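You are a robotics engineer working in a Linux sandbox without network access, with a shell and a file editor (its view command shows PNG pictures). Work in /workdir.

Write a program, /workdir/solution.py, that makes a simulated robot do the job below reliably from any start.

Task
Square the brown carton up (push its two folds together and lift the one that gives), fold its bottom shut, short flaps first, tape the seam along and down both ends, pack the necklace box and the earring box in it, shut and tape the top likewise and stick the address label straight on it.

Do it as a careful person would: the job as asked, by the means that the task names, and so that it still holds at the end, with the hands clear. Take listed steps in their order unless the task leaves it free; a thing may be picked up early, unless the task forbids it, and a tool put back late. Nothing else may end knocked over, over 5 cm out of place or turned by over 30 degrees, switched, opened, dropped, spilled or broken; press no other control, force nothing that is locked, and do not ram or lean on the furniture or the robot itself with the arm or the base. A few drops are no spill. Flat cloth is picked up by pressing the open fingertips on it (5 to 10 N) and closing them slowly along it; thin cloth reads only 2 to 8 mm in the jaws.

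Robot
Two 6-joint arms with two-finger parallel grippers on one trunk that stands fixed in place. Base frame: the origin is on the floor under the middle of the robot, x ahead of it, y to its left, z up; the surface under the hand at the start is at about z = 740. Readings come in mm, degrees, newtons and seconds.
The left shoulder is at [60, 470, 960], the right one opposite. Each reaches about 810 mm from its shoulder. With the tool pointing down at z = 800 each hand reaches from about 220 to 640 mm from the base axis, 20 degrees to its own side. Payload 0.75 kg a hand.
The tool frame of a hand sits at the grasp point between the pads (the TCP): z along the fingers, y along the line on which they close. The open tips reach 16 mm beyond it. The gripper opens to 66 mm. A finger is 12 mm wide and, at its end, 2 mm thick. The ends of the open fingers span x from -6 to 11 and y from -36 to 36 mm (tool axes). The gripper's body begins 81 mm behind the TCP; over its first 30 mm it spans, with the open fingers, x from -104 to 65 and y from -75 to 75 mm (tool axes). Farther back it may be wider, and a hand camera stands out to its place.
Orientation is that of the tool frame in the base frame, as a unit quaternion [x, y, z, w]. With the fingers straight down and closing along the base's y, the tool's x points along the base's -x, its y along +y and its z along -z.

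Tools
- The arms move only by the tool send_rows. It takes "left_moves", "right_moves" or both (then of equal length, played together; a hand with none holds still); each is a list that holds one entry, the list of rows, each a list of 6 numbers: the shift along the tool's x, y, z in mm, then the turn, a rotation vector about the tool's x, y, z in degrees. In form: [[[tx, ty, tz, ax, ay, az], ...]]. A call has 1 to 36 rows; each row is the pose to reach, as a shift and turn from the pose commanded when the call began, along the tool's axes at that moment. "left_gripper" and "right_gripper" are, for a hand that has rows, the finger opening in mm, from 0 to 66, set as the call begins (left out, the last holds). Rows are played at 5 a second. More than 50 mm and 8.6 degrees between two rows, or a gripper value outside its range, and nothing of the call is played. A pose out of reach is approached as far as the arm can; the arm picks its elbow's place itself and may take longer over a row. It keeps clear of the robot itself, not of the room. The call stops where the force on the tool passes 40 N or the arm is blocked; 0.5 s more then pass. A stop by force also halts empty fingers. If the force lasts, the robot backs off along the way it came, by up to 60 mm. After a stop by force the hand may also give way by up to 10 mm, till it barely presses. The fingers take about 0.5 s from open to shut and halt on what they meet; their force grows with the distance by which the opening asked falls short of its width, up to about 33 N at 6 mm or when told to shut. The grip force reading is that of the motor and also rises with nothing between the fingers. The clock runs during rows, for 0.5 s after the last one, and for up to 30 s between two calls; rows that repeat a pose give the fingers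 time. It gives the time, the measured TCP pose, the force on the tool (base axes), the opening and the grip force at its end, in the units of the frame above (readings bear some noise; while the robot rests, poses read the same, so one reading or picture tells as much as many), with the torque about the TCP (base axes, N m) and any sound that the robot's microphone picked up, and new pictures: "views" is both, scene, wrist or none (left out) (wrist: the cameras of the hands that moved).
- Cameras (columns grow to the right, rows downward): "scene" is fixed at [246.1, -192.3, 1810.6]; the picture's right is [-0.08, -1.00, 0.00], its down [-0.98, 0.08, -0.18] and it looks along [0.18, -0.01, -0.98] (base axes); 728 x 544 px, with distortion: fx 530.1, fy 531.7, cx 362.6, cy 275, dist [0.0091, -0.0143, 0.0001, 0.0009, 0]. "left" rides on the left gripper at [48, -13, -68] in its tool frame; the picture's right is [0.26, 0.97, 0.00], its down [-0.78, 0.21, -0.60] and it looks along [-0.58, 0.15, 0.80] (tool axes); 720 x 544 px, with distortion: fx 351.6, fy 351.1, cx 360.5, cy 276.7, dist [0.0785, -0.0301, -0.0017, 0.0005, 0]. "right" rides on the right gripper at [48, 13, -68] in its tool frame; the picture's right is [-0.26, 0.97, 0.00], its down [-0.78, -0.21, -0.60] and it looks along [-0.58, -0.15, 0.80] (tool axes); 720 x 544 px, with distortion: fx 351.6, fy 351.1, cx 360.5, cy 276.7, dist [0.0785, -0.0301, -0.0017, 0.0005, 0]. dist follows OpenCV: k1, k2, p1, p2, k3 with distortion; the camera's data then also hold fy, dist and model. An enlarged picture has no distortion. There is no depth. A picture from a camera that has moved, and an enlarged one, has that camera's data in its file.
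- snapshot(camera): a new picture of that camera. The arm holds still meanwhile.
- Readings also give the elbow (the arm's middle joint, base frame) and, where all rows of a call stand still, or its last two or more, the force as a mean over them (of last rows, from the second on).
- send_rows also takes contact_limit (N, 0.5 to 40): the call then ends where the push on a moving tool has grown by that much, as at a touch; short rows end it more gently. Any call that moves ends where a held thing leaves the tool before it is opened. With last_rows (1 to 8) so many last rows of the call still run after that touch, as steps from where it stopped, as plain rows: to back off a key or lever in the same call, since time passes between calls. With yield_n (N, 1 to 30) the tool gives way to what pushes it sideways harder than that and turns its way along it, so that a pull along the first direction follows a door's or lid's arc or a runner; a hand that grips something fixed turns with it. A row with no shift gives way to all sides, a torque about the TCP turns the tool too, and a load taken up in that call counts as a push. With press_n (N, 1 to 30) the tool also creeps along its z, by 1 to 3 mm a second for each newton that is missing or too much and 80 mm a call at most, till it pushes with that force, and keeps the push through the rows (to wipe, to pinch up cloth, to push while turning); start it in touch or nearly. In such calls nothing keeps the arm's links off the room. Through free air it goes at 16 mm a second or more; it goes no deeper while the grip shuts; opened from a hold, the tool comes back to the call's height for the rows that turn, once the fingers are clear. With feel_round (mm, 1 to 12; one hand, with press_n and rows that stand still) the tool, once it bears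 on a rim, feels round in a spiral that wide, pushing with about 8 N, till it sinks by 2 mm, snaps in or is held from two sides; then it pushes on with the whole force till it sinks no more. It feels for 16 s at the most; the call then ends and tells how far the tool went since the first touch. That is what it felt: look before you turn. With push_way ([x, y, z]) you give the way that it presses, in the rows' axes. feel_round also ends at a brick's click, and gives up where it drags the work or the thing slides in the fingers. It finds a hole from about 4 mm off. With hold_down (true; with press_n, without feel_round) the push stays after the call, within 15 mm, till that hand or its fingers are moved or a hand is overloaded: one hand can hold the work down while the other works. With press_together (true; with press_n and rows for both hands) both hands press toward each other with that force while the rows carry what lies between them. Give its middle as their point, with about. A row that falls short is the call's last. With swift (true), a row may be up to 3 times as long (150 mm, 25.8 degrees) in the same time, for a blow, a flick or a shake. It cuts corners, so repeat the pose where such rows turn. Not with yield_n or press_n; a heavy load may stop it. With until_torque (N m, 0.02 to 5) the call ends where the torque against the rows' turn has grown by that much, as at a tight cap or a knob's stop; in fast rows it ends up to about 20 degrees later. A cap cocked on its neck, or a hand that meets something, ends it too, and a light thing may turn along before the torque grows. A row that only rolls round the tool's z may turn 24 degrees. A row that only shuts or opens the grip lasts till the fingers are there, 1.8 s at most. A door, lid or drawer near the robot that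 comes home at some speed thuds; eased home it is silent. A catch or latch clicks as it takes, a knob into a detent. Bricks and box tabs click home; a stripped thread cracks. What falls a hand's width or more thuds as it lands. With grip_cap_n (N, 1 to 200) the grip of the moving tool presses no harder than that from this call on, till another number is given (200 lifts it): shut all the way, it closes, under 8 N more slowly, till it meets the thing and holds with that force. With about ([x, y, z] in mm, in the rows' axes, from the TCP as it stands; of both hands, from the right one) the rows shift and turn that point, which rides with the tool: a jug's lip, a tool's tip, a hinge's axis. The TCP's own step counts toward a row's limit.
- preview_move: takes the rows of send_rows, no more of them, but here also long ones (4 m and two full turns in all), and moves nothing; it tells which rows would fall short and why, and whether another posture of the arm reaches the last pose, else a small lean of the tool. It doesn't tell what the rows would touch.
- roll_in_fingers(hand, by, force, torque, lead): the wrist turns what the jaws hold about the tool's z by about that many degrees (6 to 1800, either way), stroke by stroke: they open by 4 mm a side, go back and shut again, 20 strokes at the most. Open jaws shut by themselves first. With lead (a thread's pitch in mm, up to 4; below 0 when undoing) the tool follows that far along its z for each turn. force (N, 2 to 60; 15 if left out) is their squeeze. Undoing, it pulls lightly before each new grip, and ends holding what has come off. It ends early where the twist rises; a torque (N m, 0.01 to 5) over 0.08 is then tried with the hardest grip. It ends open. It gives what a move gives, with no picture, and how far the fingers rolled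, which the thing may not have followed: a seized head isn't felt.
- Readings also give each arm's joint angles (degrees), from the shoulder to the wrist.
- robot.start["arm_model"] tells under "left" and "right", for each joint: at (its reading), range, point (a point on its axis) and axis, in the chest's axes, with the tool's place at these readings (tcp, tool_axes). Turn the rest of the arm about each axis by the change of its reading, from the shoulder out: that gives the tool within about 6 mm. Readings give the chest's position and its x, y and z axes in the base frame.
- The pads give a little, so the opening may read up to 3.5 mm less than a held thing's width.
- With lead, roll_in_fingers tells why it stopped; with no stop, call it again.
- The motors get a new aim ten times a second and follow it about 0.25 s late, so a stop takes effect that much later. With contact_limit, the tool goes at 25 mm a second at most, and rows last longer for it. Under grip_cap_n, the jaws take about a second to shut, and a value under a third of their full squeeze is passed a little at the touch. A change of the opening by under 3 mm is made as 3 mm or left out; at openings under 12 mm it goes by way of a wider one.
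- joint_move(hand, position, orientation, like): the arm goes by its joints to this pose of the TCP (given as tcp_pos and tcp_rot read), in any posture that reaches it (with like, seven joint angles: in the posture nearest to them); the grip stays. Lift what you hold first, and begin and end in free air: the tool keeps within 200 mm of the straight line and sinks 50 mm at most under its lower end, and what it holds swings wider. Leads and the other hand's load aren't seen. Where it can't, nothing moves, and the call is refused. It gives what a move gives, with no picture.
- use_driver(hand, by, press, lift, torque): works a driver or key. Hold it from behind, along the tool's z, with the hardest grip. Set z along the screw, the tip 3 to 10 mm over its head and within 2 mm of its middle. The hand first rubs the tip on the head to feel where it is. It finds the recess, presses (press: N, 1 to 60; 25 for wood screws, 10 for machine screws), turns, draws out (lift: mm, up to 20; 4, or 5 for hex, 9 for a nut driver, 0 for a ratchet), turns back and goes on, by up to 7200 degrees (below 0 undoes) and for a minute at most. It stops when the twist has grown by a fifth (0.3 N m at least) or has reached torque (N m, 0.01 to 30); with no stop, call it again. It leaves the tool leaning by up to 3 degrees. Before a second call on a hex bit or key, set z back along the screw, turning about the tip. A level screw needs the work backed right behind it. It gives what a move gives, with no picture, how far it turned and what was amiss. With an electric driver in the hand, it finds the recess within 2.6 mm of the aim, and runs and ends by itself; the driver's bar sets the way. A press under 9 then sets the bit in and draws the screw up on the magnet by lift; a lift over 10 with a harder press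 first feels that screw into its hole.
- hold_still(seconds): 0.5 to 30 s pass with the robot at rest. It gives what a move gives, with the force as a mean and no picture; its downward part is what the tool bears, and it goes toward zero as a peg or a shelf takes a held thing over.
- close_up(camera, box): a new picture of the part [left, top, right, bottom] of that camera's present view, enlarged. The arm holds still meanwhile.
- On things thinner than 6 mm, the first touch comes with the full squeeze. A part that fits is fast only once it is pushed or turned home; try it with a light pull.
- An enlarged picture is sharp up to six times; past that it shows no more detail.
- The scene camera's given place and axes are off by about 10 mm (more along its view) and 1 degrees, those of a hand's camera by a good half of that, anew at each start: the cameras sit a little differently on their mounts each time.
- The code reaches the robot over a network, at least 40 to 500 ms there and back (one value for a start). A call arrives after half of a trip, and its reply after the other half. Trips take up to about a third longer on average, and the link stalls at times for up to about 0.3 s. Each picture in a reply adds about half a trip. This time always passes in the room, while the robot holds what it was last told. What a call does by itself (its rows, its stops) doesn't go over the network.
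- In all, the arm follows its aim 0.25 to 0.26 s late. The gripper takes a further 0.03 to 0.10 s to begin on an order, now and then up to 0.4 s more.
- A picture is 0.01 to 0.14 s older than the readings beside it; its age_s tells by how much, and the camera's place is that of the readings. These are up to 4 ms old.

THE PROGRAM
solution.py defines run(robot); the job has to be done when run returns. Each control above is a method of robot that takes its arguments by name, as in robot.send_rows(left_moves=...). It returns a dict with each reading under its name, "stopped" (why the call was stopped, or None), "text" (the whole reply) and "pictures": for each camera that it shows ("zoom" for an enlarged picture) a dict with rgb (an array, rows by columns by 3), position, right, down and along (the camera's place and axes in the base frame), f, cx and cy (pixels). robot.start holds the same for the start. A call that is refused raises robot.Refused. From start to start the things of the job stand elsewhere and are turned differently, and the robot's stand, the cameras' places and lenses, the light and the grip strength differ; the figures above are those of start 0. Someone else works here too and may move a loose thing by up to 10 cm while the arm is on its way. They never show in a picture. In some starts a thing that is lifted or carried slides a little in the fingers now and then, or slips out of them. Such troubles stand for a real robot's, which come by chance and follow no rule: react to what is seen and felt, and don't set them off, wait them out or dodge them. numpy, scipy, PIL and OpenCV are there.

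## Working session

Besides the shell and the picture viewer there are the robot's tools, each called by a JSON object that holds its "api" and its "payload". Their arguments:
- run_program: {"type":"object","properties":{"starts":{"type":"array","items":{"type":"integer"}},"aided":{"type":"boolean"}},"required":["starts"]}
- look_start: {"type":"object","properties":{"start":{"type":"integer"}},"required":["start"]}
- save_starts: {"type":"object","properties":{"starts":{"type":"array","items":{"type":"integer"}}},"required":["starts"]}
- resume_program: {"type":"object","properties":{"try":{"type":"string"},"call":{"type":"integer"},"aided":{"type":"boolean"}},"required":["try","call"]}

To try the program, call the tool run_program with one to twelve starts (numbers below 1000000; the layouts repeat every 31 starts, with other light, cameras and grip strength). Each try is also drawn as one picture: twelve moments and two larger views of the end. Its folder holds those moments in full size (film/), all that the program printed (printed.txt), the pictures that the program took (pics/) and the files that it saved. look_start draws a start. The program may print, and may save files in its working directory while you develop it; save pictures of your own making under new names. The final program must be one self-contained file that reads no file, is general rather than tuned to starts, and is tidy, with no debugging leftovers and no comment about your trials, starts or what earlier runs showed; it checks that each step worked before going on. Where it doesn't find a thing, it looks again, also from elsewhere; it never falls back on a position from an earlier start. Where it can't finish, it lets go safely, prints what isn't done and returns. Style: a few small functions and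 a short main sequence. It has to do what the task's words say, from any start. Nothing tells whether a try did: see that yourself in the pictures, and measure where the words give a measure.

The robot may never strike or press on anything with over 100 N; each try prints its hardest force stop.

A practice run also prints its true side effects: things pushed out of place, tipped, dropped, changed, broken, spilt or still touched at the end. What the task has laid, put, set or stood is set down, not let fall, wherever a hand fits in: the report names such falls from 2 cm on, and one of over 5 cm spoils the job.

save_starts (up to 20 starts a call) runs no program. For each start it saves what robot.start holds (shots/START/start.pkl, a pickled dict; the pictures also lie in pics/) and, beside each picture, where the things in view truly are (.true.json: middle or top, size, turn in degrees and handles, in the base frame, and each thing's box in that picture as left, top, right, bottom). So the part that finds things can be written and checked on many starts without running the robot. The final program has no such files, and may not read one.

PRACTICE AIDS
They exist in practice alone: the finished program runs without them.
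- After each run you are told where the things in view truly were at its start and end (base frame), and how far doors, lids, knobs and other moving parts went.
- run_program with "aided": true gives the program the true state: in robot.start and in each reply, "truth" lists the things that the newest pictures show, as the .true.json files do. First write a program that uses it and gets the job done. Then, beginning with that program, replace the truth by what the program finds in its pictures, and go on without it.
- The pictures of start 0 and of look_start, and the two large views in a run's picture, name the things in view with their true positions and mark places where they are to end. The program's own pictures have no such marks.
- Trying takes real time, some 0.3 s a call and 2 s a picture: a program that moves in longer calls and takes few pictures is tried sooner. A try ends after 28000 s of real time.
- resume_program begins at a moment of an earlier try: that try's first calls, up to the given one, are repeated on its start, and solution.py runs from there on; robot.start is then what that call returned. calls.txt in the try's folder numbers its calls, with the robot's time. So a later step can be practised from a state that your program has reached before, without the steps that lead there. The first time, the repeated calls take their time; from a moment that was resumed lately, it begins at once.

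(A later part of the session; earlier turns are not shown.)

View /workdir/pics/s1.png

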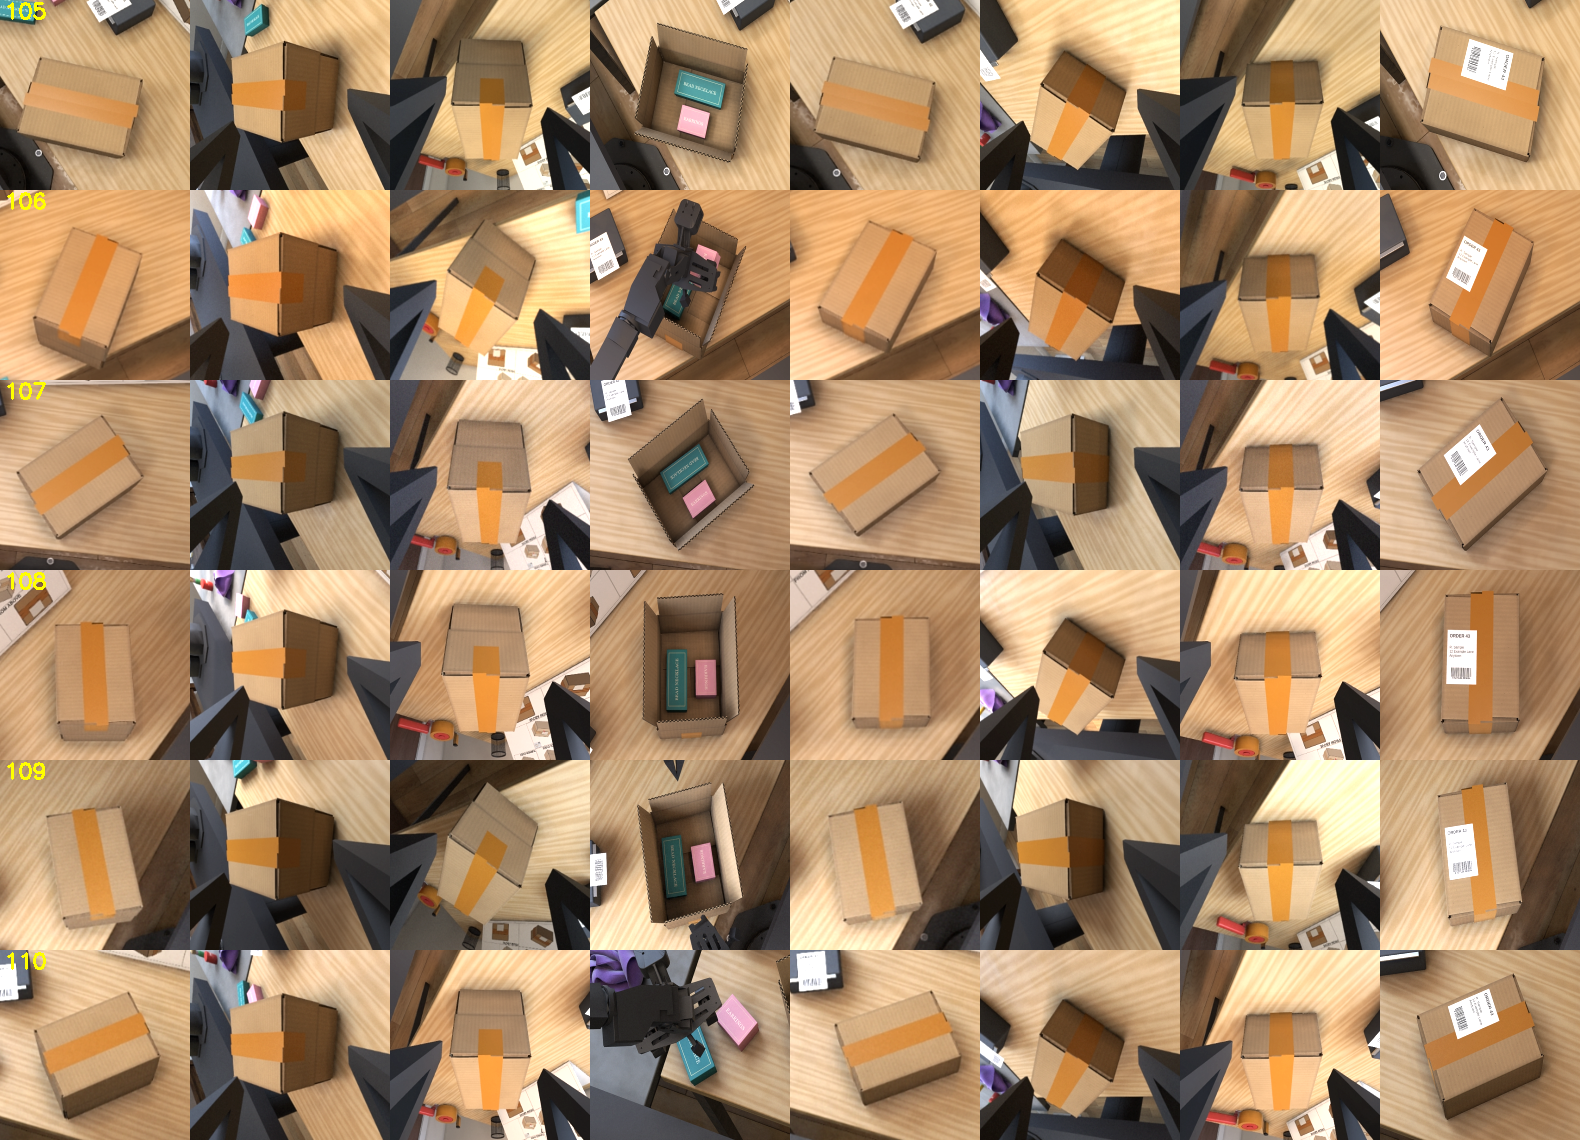

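View /workdir/pics/s2.png

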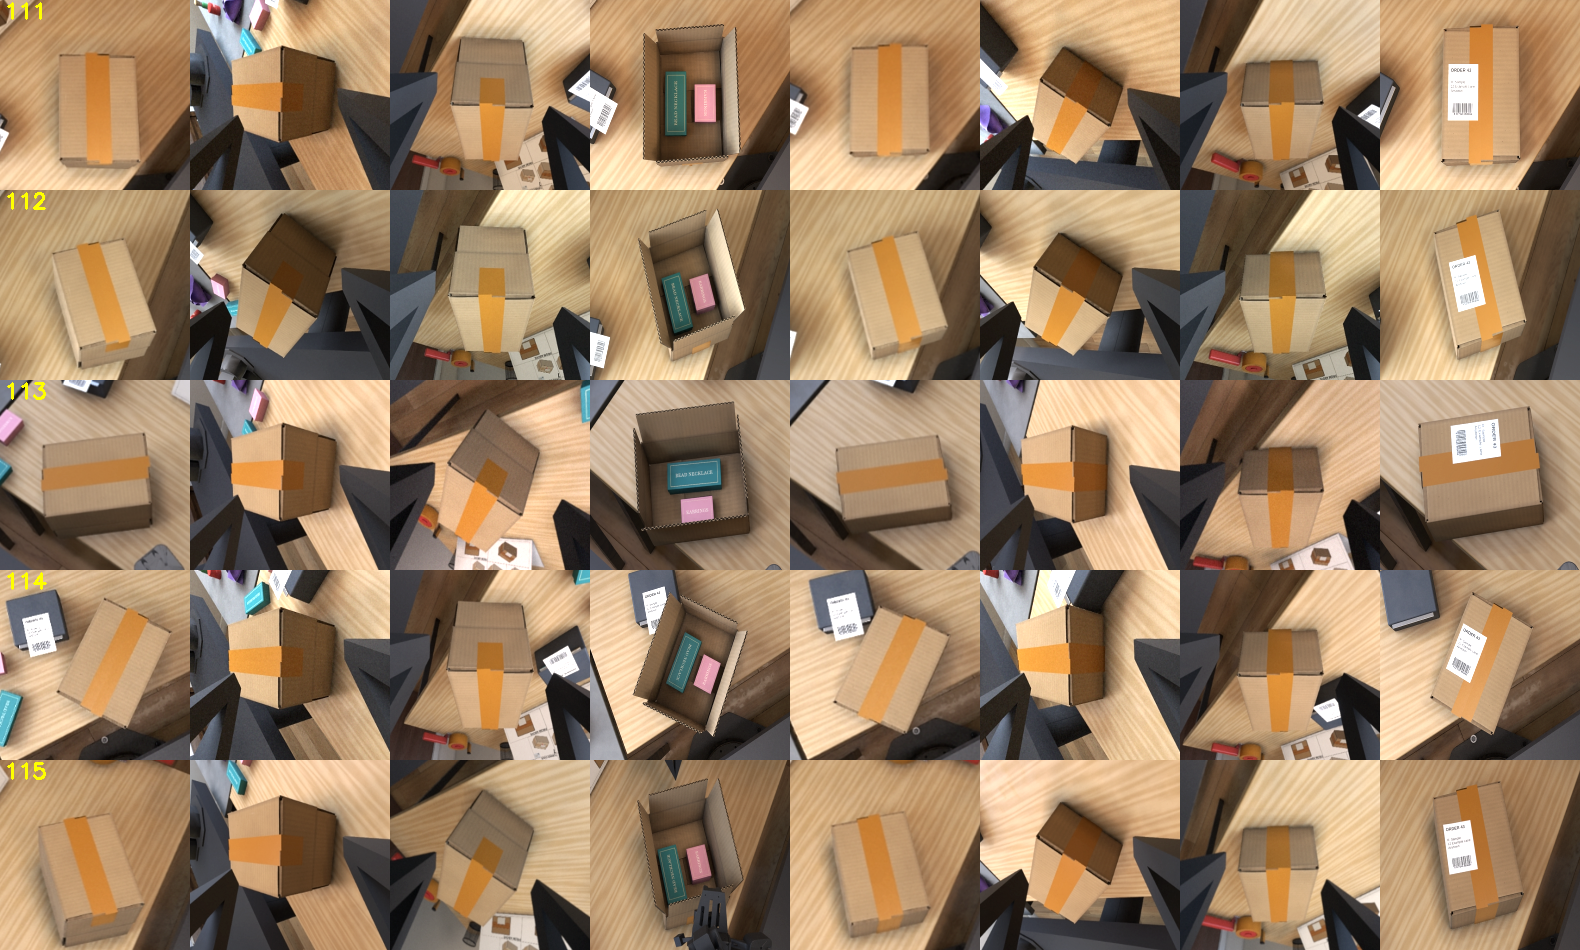

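View /workdir/runs/109_start116/film.png

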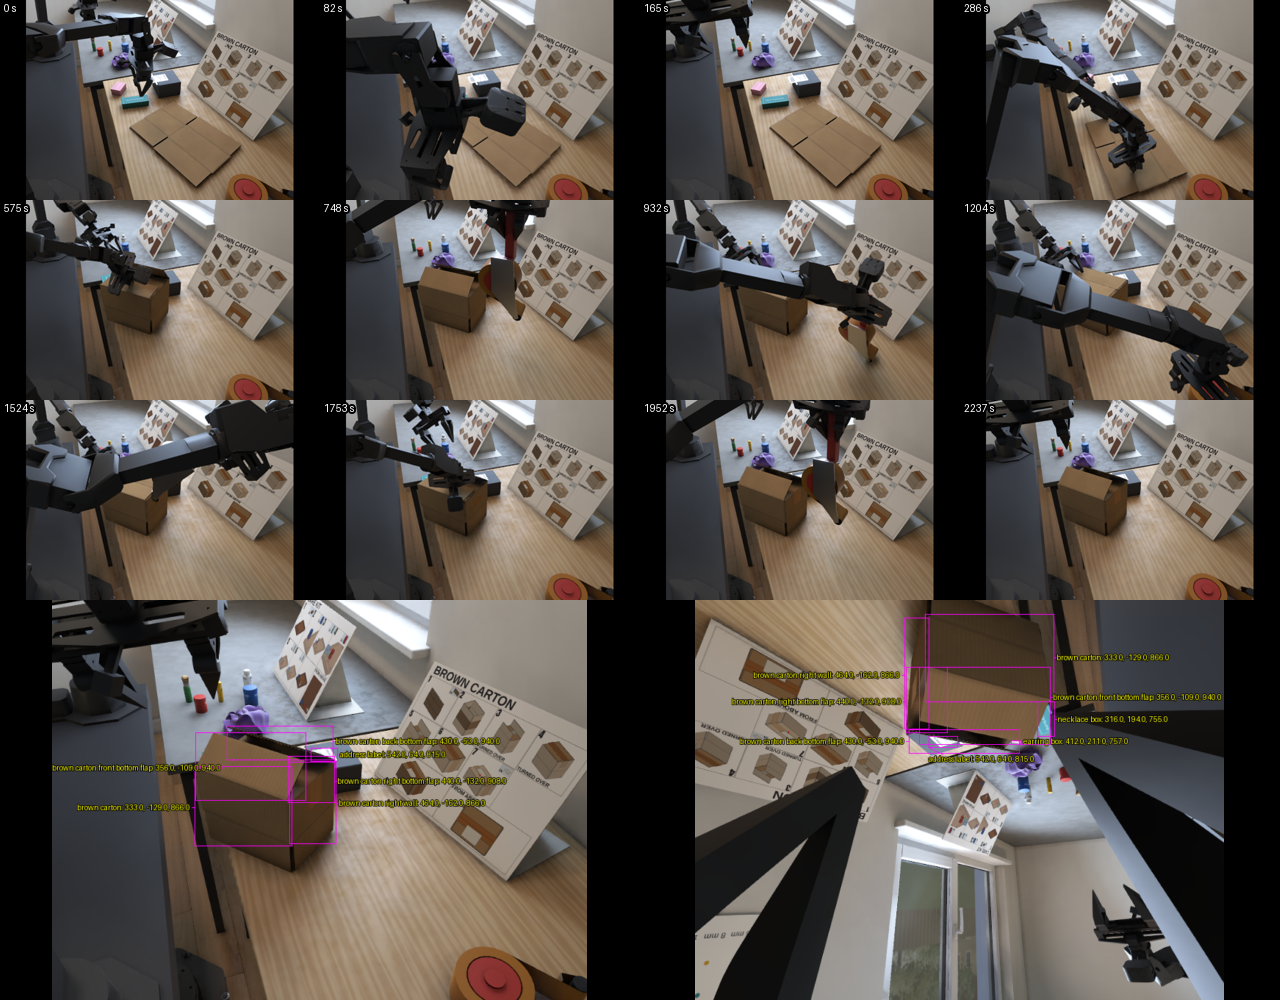

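```bash
cd /workdir; cat dev/pp.py; awk '$2>440 && $2<800' runs/109_start116/calls.txt | awk '{printf "%s:%s:%s ", $1,int($2),substr($4,1,4)}'; echo; ls runs/109_start116/pics/*.png | wc -l; python3 - <<'EOF'
import json,glob
fs=sorted(glob.glob('/workdir/runs/109_start116/pics/*.json'),key=lambda f:int(f.split('/')[-1].split('_')[0]))
print(json.load(open(fs[100])).keys())
EOF
```

```text
import sys,glob,cv2,numpy as np
run=sys.argv[1]; cols=int(sys.argv[2]); size=int(sys.argv[3]); ims=[]
for n in sys.argv[4:]:
    for f in sorted(glob.glob(f'/workdir/runs/{run}/pics/{int(n):03d}_*.png')):
        im=cv2.imread(f); s=size/max(im.shape[:2]); im=cv2.resize(im,None,fx=s,fy=s,interpolation=cv2.INTER_AREA)
        c=np.zeros((size,size,3),np.uint8); c[:im.shape[0],:im.shape[1]]=im[:size,:size]; cv2.putText(c,f.split('/')[-1][:-4],(4,18),0,.6,(0,255,255),2); ims.append(c)
while len(ims)%cols: ims.append(ims[0]*0)
cv2.imwrite('/workdir/pics/a.png',np.vstack([np.hstack(ims[i:i+cols]) for i in range(0,len(ims),cols)]))
252:441:send 253:443:hold 254:443:clos 255:443:clos 256:443:clos 257:449:send 258:452:send 259:454:hold 260:454:clos 261:454:clos 262:454:clos 263:461:send 264:463:send 265:468:send 266:472:send 267:473:hold 268:473:clos 269:473:clos 270:474:clos 271:479:send 272:480:hold 273:480:clos 274:480:clos 275:481:clos 276:485:send 277:486:send 278:499:hold 279:500:send 280:502:send 281:506:send 282:508:hold 283:508:clos 284:508:clos 285:508:clos 286:514:send 287:515:hold 288:515:clos 289:515:clos 290:516:clos 291:520:send 292:521:send 293:534:hold 294:535:send 295:537:send 296:542:send 297:543:hold 298:544:clos 299:544:clos 300:544:clos 301:550:send 302:556:send 303:557:hold 304:557:clos 305:557:clos 306:558:clos 307:563:send 308:565:send 309:567:send 310:575:send 311:576:send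 312:578:hold 313:578:clos 314:578:clos 315:578:clos 316:581:send 317:582:hold 318:582:clos 319:582:clos 320:583:clos 321:587:send 322:589:send 323:591:send 324:596:send 325:597:hold 326:597:clos 327:598:clos 328:598:clos 329:603:send 330:604:hold 331:604:clos 332:604:clos 333:607:send 334:608:send 335:609:send 336:612:send 337:620:send 338:623:send 339:625:send 340:629:send 341:630:send 342:631:send 343:632:send 344:633:hold 345:633:clos 346:633:clos 347:637:send 348:639:hold 349:639:clos 350:639:clos 351:642:send 352:645:send 353:646:send 354:647:send 355:648:send 356:653:send 357:655:send 358:658:send 359:659:send 360:661:send 361:665:send 362:667:send 363:670:send 364:672:send 365:673:send 366:678:send 367:680:send 368:685:send 369:687:send 370:691:send 371:693:send 372:696:send 373:697:send 374:698:join 375:699:join 376:699:join 377:700:join 378:702:send 379:704:send 380:708:send 381:712:send 382:718:send 383:720:hold 384:720:clos 385:720:clos 386:723:clos 387:724:snap 388:724:snap 389:724:snap 390:742:clos 391:746:send 392:748:hold 393:748:snap 394:748:snap 395:778:clos 396:778:clos 397:779:clos 398:779:clos 399:785:send 400:787:send 401:793:send 402:796:send 403:797:send 
301
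dict_keys(['position', 'right', 'down', 'along', 'f', 'cx', 'cy', 'age_s'])
```

```bash
cd /workdir; cat src/dv_run.py; cat src/dv_b1.py
```

```text
# ---- DEV RUNNER
import sys
def freeze(o):
    if isinstance(o, (Box, Arm, View)): return {'__c': type(o).__name__, 'v': {k: freeze(v) for k, v in vars(o).items() if k != 'rgb'}}
    if isinstance(o, dict): return {k: freeze(v) for k, v in o.items()}
    if isinstance(o, list): return [freeze(v) for v in o]
    return copy.deepcopy(o)
def thaw(o):
    if isinstance(o, dict) and '__c' in o:
        c = globals()[o['__c']]; n = c.__new__(c); vars(n).update(thaw(o['v'])); return n
    if isinstance(o, dict): return {k: thaw(v) for k, v in o.items()}
    if isinstance(o, list): return [thaw(v) for v in o]
    return o
CPS = {}
def checkpoint(job, name):
    log = job.bot.robot
    CPS[log.n] = (log.step, name, freeze({k: v for k, v in vars(job).items() if k != 'bot'}), freeze({k: v for k, v in vars(job.bot).items() if k not in ('robot', 'left', 'right')}))
def restore(job, run, call):
    cps = pickle.load(open(f'/workdir/runs/{run}/cps.pkl', 'rb')); step, name, j, b = cps[max(k for k in cps if k <= call)]
    vars(job).update(thaw(j)); vars(job.bot).update(thaw(b)); job.bot.left, job.bot.right = job.bot.arms.values()
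    log = job.bot.robot; log.n = call
    r = log.start if 'left_tcp_pos' in log.start else log.hold_still(seconds=.5)
    job.bot.at_rest = True
    for a in job.bot.arms.values():
        if not hasattr(a, 'footing'): a.footing = np.zeros(5)
        a.read(r)
    if call not in cps:
        for h in SIDE: job.bot.jump(h)
    return step
TNAME = {'label': 'address label', 'label feeder': 'address label', 'tape gun': 'red tape gun', 'carton': 'brown carton'}
def versus(thing, T):
    t = T.get(TNAME.get(thing.name, thing.name))
    if thing.name != 'carton':
        if t is None: return 'no truth'
        d = thing.place-np.r_[t['centre'][:2], t['yaw']+90*(thing.name != 'tape gun')]; d[2] = wrap(d[2], 180)
        return f'err {d}' + (f" tilt {t['tilt']}" if t['tilt'] else '')
    walls = [thing.at(*thing.wall(s)[0]) for s in range(4)]
    ds = [min((walls[s]-T[n]['centre'] for s in ss), key=norm) for n, ss in (('brown carton', (1, 3)), ('back wall', (1, 3)), ('left wall', (0, 2)), ('right wall', (0, 2))) if n in T]
    up = ['-']*4
    for n, f in T.items():
        if n.endswith('flap'):
            s, e = min(((s, e) for s in range(4) for e in (1, -1)), key=lambda k: norm(thing.at(*thing.flap(k[0], 0, k[1])[0])-f['pivot']))
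            if e == 1: up[s] = round(f['now'])
    return (f"err {np.mean(ds, 0) if ds else ''} yaw {wrap(thing.yaw-t['yaw'], 180) if t else 99:.1f} tilt {t and t['tilt']} shear {thing.shear}/{T.get('left wall', {}).get('now')}"
            f" flaps {[a if a is None else round(a) for a in thing.upper]}/{up}").replace("'", '')
def callers(skip=2):
    f = sys._getframe(skip); out = []
    while f and f.f_code.co_name != 'run':
        if f.f_code.co_name not in ('<lambda>', 'planner', '<listcomp>', 'wrapped', 'until', 'attempt'): out.append(f.f_code.co_name)
        f = f.f_back
    return out
LOG = []
def note(log, *words): LOG.append(f'{log.n} {log.t:.0f}s '+' '.join(str(w) for w in words))
_judge, _measure, _plan, _best_fit = judge, Job.measure, Plan.__init__, best_fit
FITS = []; MOVED = {}
def judge(evidences, sketch, place):
    global JUDGED; JUDGED = _judge(evidences, sketch, place); return JUDGED
def best_fit(evidences, guesses, reach, turn):
    r = _best_fit(evidences, guesses, reach, turn); FITS.append(([e.view.index for e in evidences], freeze(list(guesses)), freeze(r), reach, turn, callers())); return r
def _logged_measure(self, *guesses):
    log = self.bot.robot; first = len(log.views)
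    try: return _measure(self, *guesses)
    finally:
        T = {}
        for v in log.views[first:]: T.update(v['truth'])
        th = thaw(FITS[-1][2])
        note(log, f'  F{len(FITS)-1}', '<'.join(callers()[:2]), th.name[:6], th.place.round(), 'q%.2f s%.1f' % JUDGED, ''.join(v['camera'][0] for v in log.views[first:]), versus(th, T))
        for o in self.things.values():
            t = T.get(TNAME.get(o.name, o.name))
            if t and o.name not in ('carton', 'label feeder', th.name) and norm(o.centre[:2]-t['centre'][:2]) > 18 and MOVED.get(o.name) != t['centre']:
                MOVED[o.name] = t['centre']; note(log, '  MOVED', o.name, o.place, t['centre'], t['yaw'], t['tilt'])
Job.measure = _logged_measure
def _logged_plan(self, *a, **k):
    _plan(self, *a, **k)
    note(THE_LOG, '    plan', next(c for c in callers() if c not in ('engage', 'push_plan', 'fold_plan')), self.hand[0], round(self.score), str(tuple(np.round(x).astype(int).tolist() for x in self.key if not isinstance(x, Box))).replace(' ', ''))
Plan.__init__ = _logged_plan
def wrapped(name):
    f = globals()[name]
    def wrapped(job, *a, **k):
        checkpoint(job, name); note(job.bot.robot, name.upper(), *[x for x in a if isinstance(x, (int, str))]); return f(job, *a, **k)
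    wrapped.__name__ = name; globals()[name] = wrapped
for _n in 'drag_flat square_up stand_up carry slide_shut turn_over fold_short_flaps crimp spread_long_flaps shut_long_flaps hold_flaps drag_gun flip_gun draw_out pick_item set_item_down tape_far_half tape_near_half put_gun_down bare_ends peel_label lay_label press_label recover'.split(): wrapped(_n)
_roll = roll
def roll(job, *s, **k):
    r = _roll(job, *s, **k)
    if any(len(x) > 4 for x in s): note(job.bot.robot, '    roll', s[-1][:2], 'rips', r, 'e', job.carton.R.T@(job.bot.right.pose[0]-job.bot.right.aim[0]), 'op', job.bot.right.opening)
    return r
_seat = see_gun_seat
def see_gun_seat(job):
    log = job.bot.robot; arm = job.bot.right
    try: _seat(job)
    finally:
        t = log.truth.get('red tape gun'); g = arm.held.moved(*arm.pose); d = arm.held.seen_from(GUN_HELD.centre, GUN_HELD.R)
        note(log, '  seat', d.centre, 'turn %.1f' % heading(d.R[[0, 2], 0]), 'q%.2f s%.1f' % JUDGED, t and f"err in gun {g.R.T@(g.centre-t['centre'])} truth {t['yaw']} {t['tilt']} {t['foot_top_z']}")
        FITS[-1] = (FITS[-1][0], freeze([GUN_HELD.moved(*arm.pose)]), freeze(g), 0, 0, ['seat']); LOG[-1] += f' F{len(FITS)-1}'
_taped, _packed, _attempt, _settle = is_taped, find_item, attempt, Bot.settle
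def is_taped(carton, views, middle, along):
    r = _taped(carton, views, middle, along); note(THE_LOG, '    taped', middle, r, 'view', views[-1].index); return r
def find_item(job, item):
    _packed(job, item); log = job.bot.robot; t = log.truth.get(item.name)
    note(log, '    packed', item.name, item.name in job.packed, t and (job.carton.R.T@(t['centre']-job.carton.centre), round(wrap(t['yaw']+90-job.carton.yaw, 180)), t['tilt']))
def settle(self, hand, *a):
    _settle(self, hand, *a); arm = self.arms[hand]
    if isinstance(arm.held, Label):
        l = arm.held.moved(*arm.pose); THE_JOB.look_at(l); t = self.robot.truth.get('address label')
        note(self.robot, '    label at', l.centre, round(l.yaw), 'view', len(self.robot.views)-1, t and (t['centre'], t['yaw'], t['tilt'], t['foot_top_z']))
Bot.settle = settle
def loud(f):
    def wrapped(job):
        try: return f(job)
        except Exception as e:
            log = job.bot.robot; where = [f'{x.name}:{x.lineno}' for x in traceback.extract_tb(e.__traceback__) if x.name not in ('wrapped', '<lambda>', 'until')]
            note(log, 'TROUBLE', repr(e), where); print(f'  call {log.n}', [w.split(':')[0] for w in where][-4:])
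            if not isinstance(e, Trouble): traceback.print_exc()
            for cam in ('scene', 'left', 'right'): job.bot.view(cam)
            note(log, '  views', len(log.views)-3, {k: (t['centre'], t['yaw'], t['tilt']) for k, t in getattr(log, 'last', {}).items() if k in ('red tape gun', 'necklace box', 'earring box', 'brown carton')})
            raise
    return wrapped
recover = loud(recover)
def run(robot):
    global THE_LOG, THE_JOB
    log = THE_LOG = Log(robot); job = THE_JOB = Job(log); first = restore(job, *RESUME) if RESUME else 0; t0 = time.time()
    try:
        for log.step in range(first, LAST):
            what, step = STEPS[log.step]; log.tag = what; checkpoint(job, what); note(log, '==', log.step, what)
            attempt(job, loud(step), 1+RECOVER)
            if log.step == 0: note(log, 'edges', job.front, job.left_edge)
        checkpoint(job, 'end'); print('ALL STEPS RAN')
    except Exception as e:
        print('FAILED', log.step, what, repr(e))
    finally:
        import resource
        print('calls', log.n, 'robot s', round(log.t), 'real s', round(time.time()-t0), 'cpu', round(time.process_time()), 'MB', resource.getrusage(0).ru_maxrss//1024)
        dump_views(log); pickle.dump(CPS, open('cps.pkl', 'wb')); pickle.dump(FITS, open('fits.pkl', 'wb')); open('log.txt', 'w').write('\n'.join(LOG)+'\n')
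_lift = lift_fold
def lift_fold(bot, left, right, angles, *a):
    _lift(bot, left, right, angles, *a)
    if angles[-1] in (15, 31):
        bot.view(); T = bot.robot.last; w = T.get('left wall') or T.get('right wall') or {}
        note(bot.robot, '    sq', angles[-1], a, w.get('now'), T.get('brown carton', {}).get('centre'), 'give %.1f' % (norm(bot.left.pose[0] - bot.right.pose[0]) - norm(bot.left.aim[0] - bot.right.aim[0])),
             'felt %.1f %.1f' % (bot.left.felt, bot.right.felt), *(f'{h[0]}e{a.pose[0]-a.aim[0]}' for h, a in bot.arms.items()))
_call = Bot.call
def call(self, control, **k):
    r = _call(self, control, **k)
    if control == 'send_rows':
        for h in SIDE:
            f = norm(r.get(h + '_wrist_force', 0))
            if f > 29: note(self.robot, '    force', h, round(f), 'J3', round(self.arms[h].q[2]), [c for c in callers() if c not in ('play', 'follow', 'go', 'roll', 'call')][:2])
    return r
Bot.call = call
_fit_errors = fit_errors
def fit_errors(first, matches, middle):
    r = _fit_errors(first, matches, middle)
    if len(matches) > 2:
        note(THE_LOG, '    calib', ''.join(v.camera[0] for v, _, _ in matches), 'miss %.2f' % r[2], r[1].centre, *(np.round(np.concatenate(r[0][h]), 2).tolist() for h in SIDE), r[0]['scene'],
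             'moved', [round(float(norm(forward(v.camera, v.q)[1].T @ (v.told[0] - forward(v.camera, v.q)[0]) - camera_mount(v.camera)[0])), 1) for v, _, _ in matches[:-1]])
    return r
_follow = Bot.follow
def follow(self, paths, **k):
    _follow(self, paths, **k); f = sys._getframe(1)
    if f.f_code.co_name == 'move' and f.f_locals.get('force'):
        c = f.f_locals['part'][-1]
        note(self.robot, '    clasp', len(f.f_locals['part']), 'gap %.1f' % f.f_locals['gap'], 'slack %.1f' % np.mean([SIDE[h] * (a.pose[0] - a.aim[0]) @ c.R[:, 0] for h, a in self.arms.items()]))
Bot.follow = follow
```

```bash
cd /workdir; cat > dev/pc.py <<'EOF'
# picture numbers by call: python3 dev/pc.py RUN from_call to_call
import sys
n=0
for l in open(f'/workdir/runs/{sys.argv[1]}/calls.txt'):
    w=l.split()
    if w[3] in('close_up','snapshot'):
        n+=1
        if int(sys.argv[2])<=int(w[0])<=int(sys.argv[3]): print(f'{w[0]}:{float(w[1]):.0f}s:p{n}',end=' ')
print('total',n)
EOF
python3 dev/pc.py 109_start116 320 560; ls runs/109_start116/pics/*.png | sed 's/.*\///' | sed -n '1,8p;298,301p'
```

```text
320:583s:p118 326:598s:p119 327:598s:p120 328:598s:p121 331:605s:p122 332:605s:p123 345:634s:p124 346:634s:p125 349:640s:p126 350:640s:p127 384:720s:p128 385:721s:p129 386:723s:p130 387:724s:p131 388:724s:p132 389:724s:p133 390:742s:p134 393:748s:p135 394:748s:p136 395:778s:p137 396:778s:p138 397:779s:p139 398:779s:p140 406:802s:p141 407:802s:p142 414:824s:p143 415:824s:p144 416:824s:p145 427:847s:p146 428:847s:p147 429:848s:p148 433:865s:p149 434:866s:p150 435:866s:p151 443:888s:p152 444:888s:p153 445:888s:p154 452:907s:p155 453:907s:p156 454:907s:p157 457:913s:p158 458:914s:p159 472:944s:p160 473:944s:p161 477:951s:p162 478:951s:p163 511:1041s:p164 512:1042s:p165 517:1047s:p166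 518:1047s:p167 519:1050s:p168 520:1051s:p169 521:1051s:p170 522:1051s:p171 523:1073s:p172 526:1079s:p173 527:1079s:p174 528:1109s:p175 529:1109s:p176 530:1110s:p177 531:1110s:p178 539:1134s:p179 540:1134s:p180 546:1159s:p181 547:1159s:p182 548:1159s:p183 556:1181s:p184 557:1181s:p185 558:1182s:p186 total 298
000_left.png
000_right.png
000_scene.png
008_right.png
011_right.png
016_right.png
020_right.png
028_right.png
980_zoom.png
981_zoom.png
984_zoom.png
985_zoom.png
```

```bash
cd /workdir; ls runs/109_start116/pics/*.png | sed 's/.*\///; s/.png//' | awk -F_ '$1>320 && $1<540' | tr '\n' ' '
```

```text
321_zoom 322_zoom 323_zoom 327_zoom 328_zoom 329_zoom 338_zoom 339_zoom 340_zoom 344_zoom 345_zoom 346_zoom 354_zoom 355_zoom 356_zoom 359_zoom 360_zoom 361_zoom 367_zoom 368_zoom 369_zoom 372_zoom 373_zoom 387_zoom 388_zoom 392_zoom 393_zoom 429_zoom 430_zoom 431_zoom 432_scene 433_left 434_right 435_zoom 438_left 439_scene 440_zoom 441_zoom 442_zoom 443_zoom 452_zoom 453_zoom 460_zoom 461_zoom 462_zoom 474_zoom 475_zoom 476_zoom 480_zoom 481_zoom 482_zoom 491_zoom 492_zoom 493_zoom 500_zoom 501_zoom 502_zoom 505_zoom 506_zoom 521_zoom 522_zoom 526_zoom 527_zoom 
```

```bash
cd /workdir; python3 dev/pp.py 109_start116 5 320 367 368 369 372 373 387 388 392 393 429 430 431 432 433 434 435 438 439 440 441 442 443 452 453 460
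```

```text
(no output)
```

View /workdir/pics/a.png

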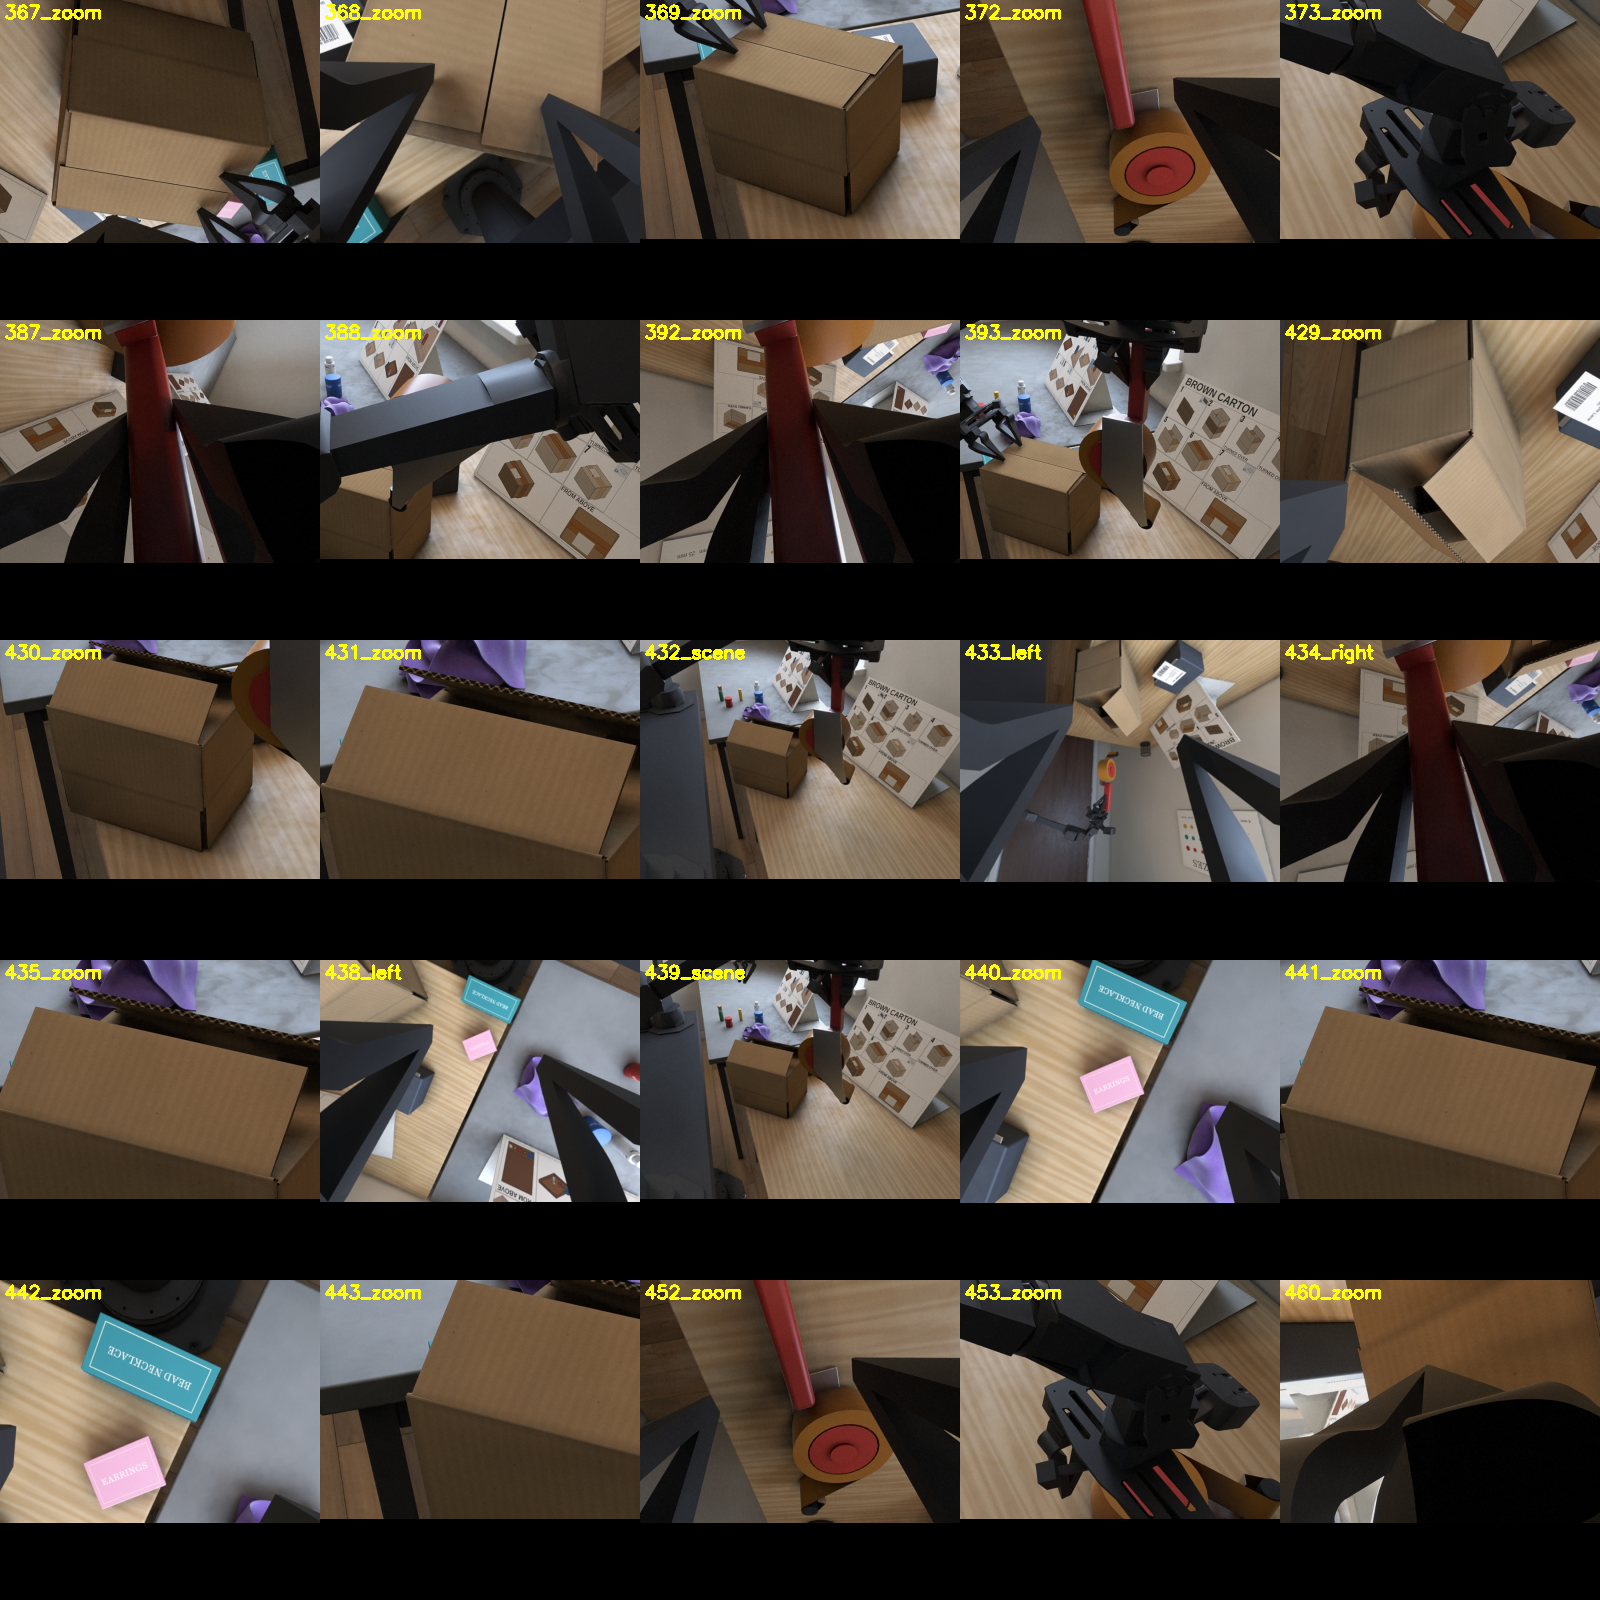

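```bash
cd /workdir; LAST=4 RECOVER=0 ./mkr; python3 -c "
import json;print(json.load(open('/workdir/runs/109_start116/pics/000_scene.json')))"
```

```text
{'position': [248.8, -794.3, 1394.0], 'right': [0.9439, -0.3303, 0.0], 'down': [-0.2024, -0.5785, -0.7901], 'along': [0.261, 0.7458, -0.6129], 'f': 603.6, 'cx': 362.6, 'cy': 275.0, 'fy': 605.4, 'dist': [0.0091, -0.0143, 0.0001, 0.0009, 0], 'model': 'radial', 'age_s': 0.095}
```

{"api": "run_program", "payload": {"starts": [116], "aided": true}}

```text
start 116: the program ran to its end; ended at 871 s after 443 calls; force stops 0; side effects: none; picture: runs/110_start116/film.png
truly, at the start (base frame, mm): brown carton middle [507.0, -187.0, 742.0], turned -67.0 degrees; necklace box middle [412.0, 1.0, 755.0], turned -97.0 degrees; brown carton inside top [466.0, -204.0, 818.0], turned -67.0 degrees; earring box middle [360.0, 125.0, 757.0], turned 144.0 degrees; address label middle [542.0, 64.0, 815.0], turned -92.0 degrees; brown carton left bottom flap middle [417.0, -192.0, 748.0], turned to 0.0 degrees (shut 90.0, open 0.0); brown carton front bottom flap middle [425.0, -221.0, 742.0], turned to 0.0 degrees (shut 90.0, open 0.0); brown carton left wall middle [495.0, -159.0, 748.0], turned to 2.0 degrees (shut 90.0, open 0.0); brown carton back bottom flap middle [483.0, -359.0, 751.0], turned to 0.0 degrees (shut 90.0, open 0.0); brown carton back wall middle [565.0, -325.0, 751.0], turned to 178.0 degrees (shut 90.0, open 0.0); brown carton right bottom flap middle [498.0, -386.0, 744.0], turned to -0.0 degrees (shut 90.0, open 0.0); brown carton left top flap middle [574.0, -126.0, 748.0], turned to 0.0 degrees (shut 90.0, open 0.0); brown carton front top flap middle [589.0, -153.0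, 742.0], turned to 0.0 degrees (shut 90.0, open 0.0); brown carton right wall middle [576.0, -353.0, 744.0], turned to 2.0 degrees (shut 90.0, open 0.0); brown carton back top flap middle [647.0, -291.0, 751.0], turned to 0.0 degrees (shut 90.0, open 0.0); brown carton right top flap middle [655.0, -320.0, 744.0], turned to -0.0 degrees (shut 90.0, open 0.0)
truly, at the end (base frame, mm): brown carton middle [336.0, -134.0, 866.0], turned -46.0 degrees; necklace box middle [315.0, 196.0, 755.0], turned -180.0 degrees; brown carton inside top [391.0, -81.0, 911.0], turned -46.0 degrees; earring box middle [411.0, 211.0, 757.0], turned 45.0 degrees; address label middle [542.0, 64.0, 815.0], turned -92.0 degrees; brown carton front bottom flap middle [363.0, -107.0, 917.0], turned to 90.7 degrees (shut 90.0, open 0.0); brown carton right bottom flap middle [441.0, -131.0, 906.0], turned to 101.4 degrees (shut 90.0, open 0.0)
truly, parts that move: brown carton left bottom flap turns from 90 (shut) to 0 (open) degrees: 0 at the start, 0 to 159.2 on the way, 98.7 at the end; brown carton front bottom flap turns from 90 (shut) to 0 (open) degrees: 0 at the start, -2.2 to 90.8 on the way, 90.7 at the end; brown carton left wall turns from 90 (shut) to 0 (open) degrees: 2 at the start, 2 to 135 on the way, 88.8 at the end; brown carton back bottom flap turns from 90 (shut) to 0 (open) degrees: 0 at the start, -4.9 to 90.9 on the way, 90.8 at the end; brown carton back wall turns from 90 (shut) to 0 (open) degrees: 178 at the start, 45 to 178 on the way, 91.2 at the end; brown carton right bottom flap turns from 90 (shut) to 0 (open) degrees: -0 at the start, -0 to 159.1 on the way, 101.4 at the end; brown carton left top flap turns from 90 (shut) to 0 (open) degrees: 0 at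 the start, 0 to 0 on the way, 0 at the end; brown carton front top flap turns from 90 (shut) to 0 (open) degrees: 0 at the start, 0 to 6.2 on the way, 2.1 at the end
ALL STEPS RAN
calls 443 robot s 871 real s 854 cpu 81 MB 399
```

```bash
cd /workdir; cat lg; ./lg 110_start116 0 3000 | cut -c1-200 | sed -n '1,200p'
```

```text
#!/bin/sh
# ./lg RUN FROMCALL TOCALL [grep -v pattern]
awk -v a=$2 -v b=$3 '$1>=a && $1<=b' /workdir/runs/$1/log.txt | grep -v "${4:-   plan }" | sed -e 's/  */ /g' -e 's/\[ /[/g' -e 's/\. / /g' -e 's/\.\]/]/g' -e 's/\.0\b//g' -e 's/, /,/g' -e 's/ shear [0-9]*\/None//' -e 's/tilt 90 //' -e 's/engage</e</; s/leave</l</; s/ carton / /' -e 's/^\([0-9]*\) [0-9]*s/\1/' | cut -c1-${W:-150}
0 == 0 find the things
83 F1 search<survey label [546 68 -2] q0.68 s3 rls err [3.6 3.7 -0.4]
88 F3 search<survey tape g [572 -565 6] q0.74 s1.4 ls no truth
94 F5 search<survey neckla [414 1 -7] q0.90 s3 rls err [2.2 0.2 0 ]
99 F7 search<survey earrin [363 127 54] q0.86 s2 rs err [3.2 2.2 -0.3]
105 F9 search<survey [537 -257 -68] q0.59 s2.4 rls err [1.2 -0.3 -0.2] yaw -0.6 tilt 0 flaps [0,0,0,0]/[-,-,-,-]
105 edges 295 253
105 == 1 make room
105 PICK_ITEM earring box
110 F10 e<pick_item earrin [363 127 54] q0.87 s2.8 rls err [3.2 1.8 -0.3]
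118 F11 pick_item<clear_the_way earrin [364 127 53] q0.82 s2.2 rls err [3.6 1.8 -1.2]
121 SET_ITEM_DOWN
131 F12 l<set_item_down earrin [415 214 -45] q0.90 s2 rs err [3.6 2.8 0 ]
131 PICK_ITEM necklace box
136 F13 e<pick_item neckla [415 2 -7] q0.90 s2.6 rls err [3.4 0.6 -0.5]
143 F14 pick_item<clear_the_way neckla [415 2 -7] q0.88 s2.2 rls err [3.2 0.6 -0.5]
146 SET_ITEM_DOWN
159 F15 l<set_item_down neckla [318 198 -90] q0.88 s1.7 rs err [3.5 2.1 0 ]
159 == 2 square the up
159 DRAG_FLAT
165 F16 e<drag_flat [536 -256 -68] q0.60 s1.2 rls err [0.5 -0.2 -0.1] yaw -0.7 tilt 0 shear 2/2 flaps [0,0,0,0]/[0,0,0,0]
176 F17 l<drag_flat [475 -287 -88] q0.55 s2.1 rls err [0.5 1.2 -0.2] yaw -0.4 tilt 0 flaps [0,0,0,0]/[-,-,-,-]
176 SQUARE_UP
182 F18 e<square_up [476 -289 -88] q0.61 s0.8 rls err [1.5 -1.5 -0.1] yaw -0 tilt 0 shear 2/2 flaps [0,0,0,0]/[0,0,0,0]
215 F19 l<square_up [473 -217 -88] q0.54 s2.2 rls err [0.4 2 -0.2] yaw -0 tilt 0 flaps [0,0,0,0]/[0,0,-,-]
215 == 3 fold and tape the bottom
215 STAND_UP
221 F20 e<move_by_flap [473 -217 -88] q0.56 s1.9 rls err [0.9 1.5 -0.3] yaw -0 tilt 0 shear 92/90.7 flaps [0,0,0,0]/[0,0,0,0]
236 F21 l<move_by_flap [389 -280 -88] q0.65 s1.7 rls err [1.8 2.4 -0.5] yaw -0.5 shear 88.5/89.2 flaps [0,0,0,0]/[0,0,0,0]
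236 CARRY
241 F22 e<move_by_flap [389 -279 -88] q0.63 s1.6 rls err [1.8 3.8 -0.5] yaw -0.5 shear 88.5/89.2 flaps [0,0,0,0]/[0,0,0,0]
256 F23 l<move_by_flap [398 -80 -50] q0.55 s2.3 rls err [2.9 5.8 -0.5] yaw -0.5 shear 88.5/None flaps [0,0,-3,0]/[0,-,0,0]
256 FOLD_SHORT_FLAPS
262 F24 e<fold_short_flaps [397 -84 -50] q0.58 s0.7 rls err [2.3 1.6 -0.5] yaw -0.6 shear 88.5/88.5 flaps [3,-6,-3,0]/[0,0,0,0]
270 F25 l<fold_short_flaps [397 -83 -48] q0.62 s2.2 rls err [3.6 2.7 -0.5] yaw 1.1 flaps [62,-3,59,0]/[61,-,60,0]
270 CRIMP 0
275 F26 e<crimp [396 -84 -49] q0.62 s1.5 rls err [1.9 1.8 -0.5] yaw 0.4 shear 87/87.8 flaps [59,-6,59,3]/[61,0,60,0]
285 F27 l<crimp [398 -92 -49] q0.66 s2.5 rls err [2.3 1.3 -0.5] yaw 0.1 shear 88.5/None flaps [94,-6,59,3]/[97,-,60,0]
285 CRIMP 2
290 F28 e<crimp [398 -94 -49] q0.61 s1.9 rls err [1.8 -0.9 -0.5] yaw -0.3 shear 88.5/88.6 flaps [94,-6,59,3]/[97,0,60,0]
300 F29 l<crimp [396 -84 -47] q0.63 s2.6 rls err [1.5 1.9 -0.5] yaw 0.4 flaps [94,-6,94,3]/[96,-,-,0]
300 BARE_ENDS
300 TAPE_FAR_HALF
300 SHUT_LONG_FLAPS
306 F30 e<shut_long_flaps [395 -86 -47] q0.65 s1 rls err [1.4 0.4 -0.5] yaw 0.4 shear 87/87.4 flaps [94,-6,97,3]/[96,0,97,0]
308 HOLD_FLAPS
316 F31 e<hold_flaps [393 -85 -47] q0.63 s1.4 rls err [1.6 0.4 -0.5] yaw 0.1 shear 88.5/88.7 flaps [93,39,90,90]/[96,39,97,91]
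324 F32 l<hold_flaps [396 -82 -47] q0.62 s2.3 rls err [5.1 3.6 -1 ] yaw -0.2 shear 88.5/88.7 flaps [90,92,90,90]/[96,91,97,91]
324 DRAG_GUN
328 F33 e<drag_gun tape g [572 -561 5] q0.53 s0.8 rs err [2.8 -1.3 -0.1]
348 seat [-12.2 -0.2 -0.3] turn 2 q0.57 s1.2 err in gun [-9.6 0.3 -7 ] truth 60 87 [949,1260] F34
352 roll (15,64.25) rips 0 e [-2.9 -2.4 8.7] op 21.6
353 roll (15,64.25) rips 0 e [-4.5 -2.8 3.1] op 21.6
354 roll (100,64.25) rips 0 e [-4.4 -2.1 2.2] op 21.6
357 roll (15,64.25) rips 0 e [-2.1 -1.3 2.9] op 21.6
358 roll (15,64.25) rips 0 e [-3.7 -2.5 3.5] op 21.6
359 roll (100,64.25) rips 0 e [-4.7 -2.4 0.4] op 22
362 roll (15,64.25) rips 1 e [-1.9 -1.4 2.9] op 21.6
363 roll (15,64.25) rips 0 e [-3.3 -2.2 3.1] op 21.6
364 roll (100,64.25) rips 3 e [-4.4 -2.1 -0.2] op 22.4
366 roll (120.5,42) rips 0 e [-0.4 -2.3 0.7] op 22.8
367 roll (122.5,0) rips 0 e [-2.6 0.3 -1.3] op 22.8
369 roll (120.5,42) rips 0 e [-0.1 -3.4 0.5] op 22.8
370 roll (122.5,0) rips 0 e [-2.9 0.3 -1.4] op 22.8
372 roll (120.5,42) rips 1 e [0.2 -3.5 1 ] op 22.8
373 roll (122.5,0) rips 2 e [-2.6 0.5 -0.2] op 22.8
380 F35 l<tape_far_half [397 -78 -46] q0.54 s1.9 ls err [3.7 5 -0.5] yaw 0.5 shear 85.5/None flaps [90,92,90,90]/[102,91,-,91]
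380 TAPE_NEAR_HALF
390 seat [-6.1 -0.9 10.9] turn 4.4 q0.71 s3.1 err in gun [-5.7 3.8 1.8] truth -10 88 [939,1253] F36
395 F37 e<tape_near_half [396 -75 -45] q0.57 s1.3 ls err [3.5 6.4 -0.5] yaw 1.3 shear 87/88.8 flaps [90,92,90,92]/[102,91,100,91]
402 roll (-120.5,2) rips 0 e [2.4 -1.2 -2 ] op 22.8
403 roll (-122.5,53) rips 2 e [0.5 1 -1.8] op 21.6
410 F38 tape_near_half<shut_and_tape [396 -75 -45] q0.56 s1.7 ls err [3.4 6.5 -0.5] yaw 0.5 shear 87/88.8 flaps [90,92,90,92]/[102,91,99,91]
413 roll (-88,64.25) rips 0 e [1.5 -3.4 9.2] op 21.6
414 roll (-88,64.25) rips 0 e [1.4 -2.6 2.1] op 21.6
415 roll (30,64.25) rips 4 e [-4.1 -3.3 2.4] op 21.6
417 PUT_GUN_DOWN
427 F39 find<release_gun tape g [580 -563 7] q0.58 s0.9 rls err [3.6 -1.9 0.3]
432 F40 shut_and_tape [396 -78 -46] q0.54 s2.7 rls err [1.9 5.8 -0.5] yaw 0 flaps [90,92,90,89]/[101,-,-,91]
432 BARE_ENDS
438 taped [58 0 52.2] True view 145
438 taped [108.5 0 28 ] True view 145
441 taped [-38 0 52.2] True view 146
441 taped [-108.5 0 28 ] True view 146
```

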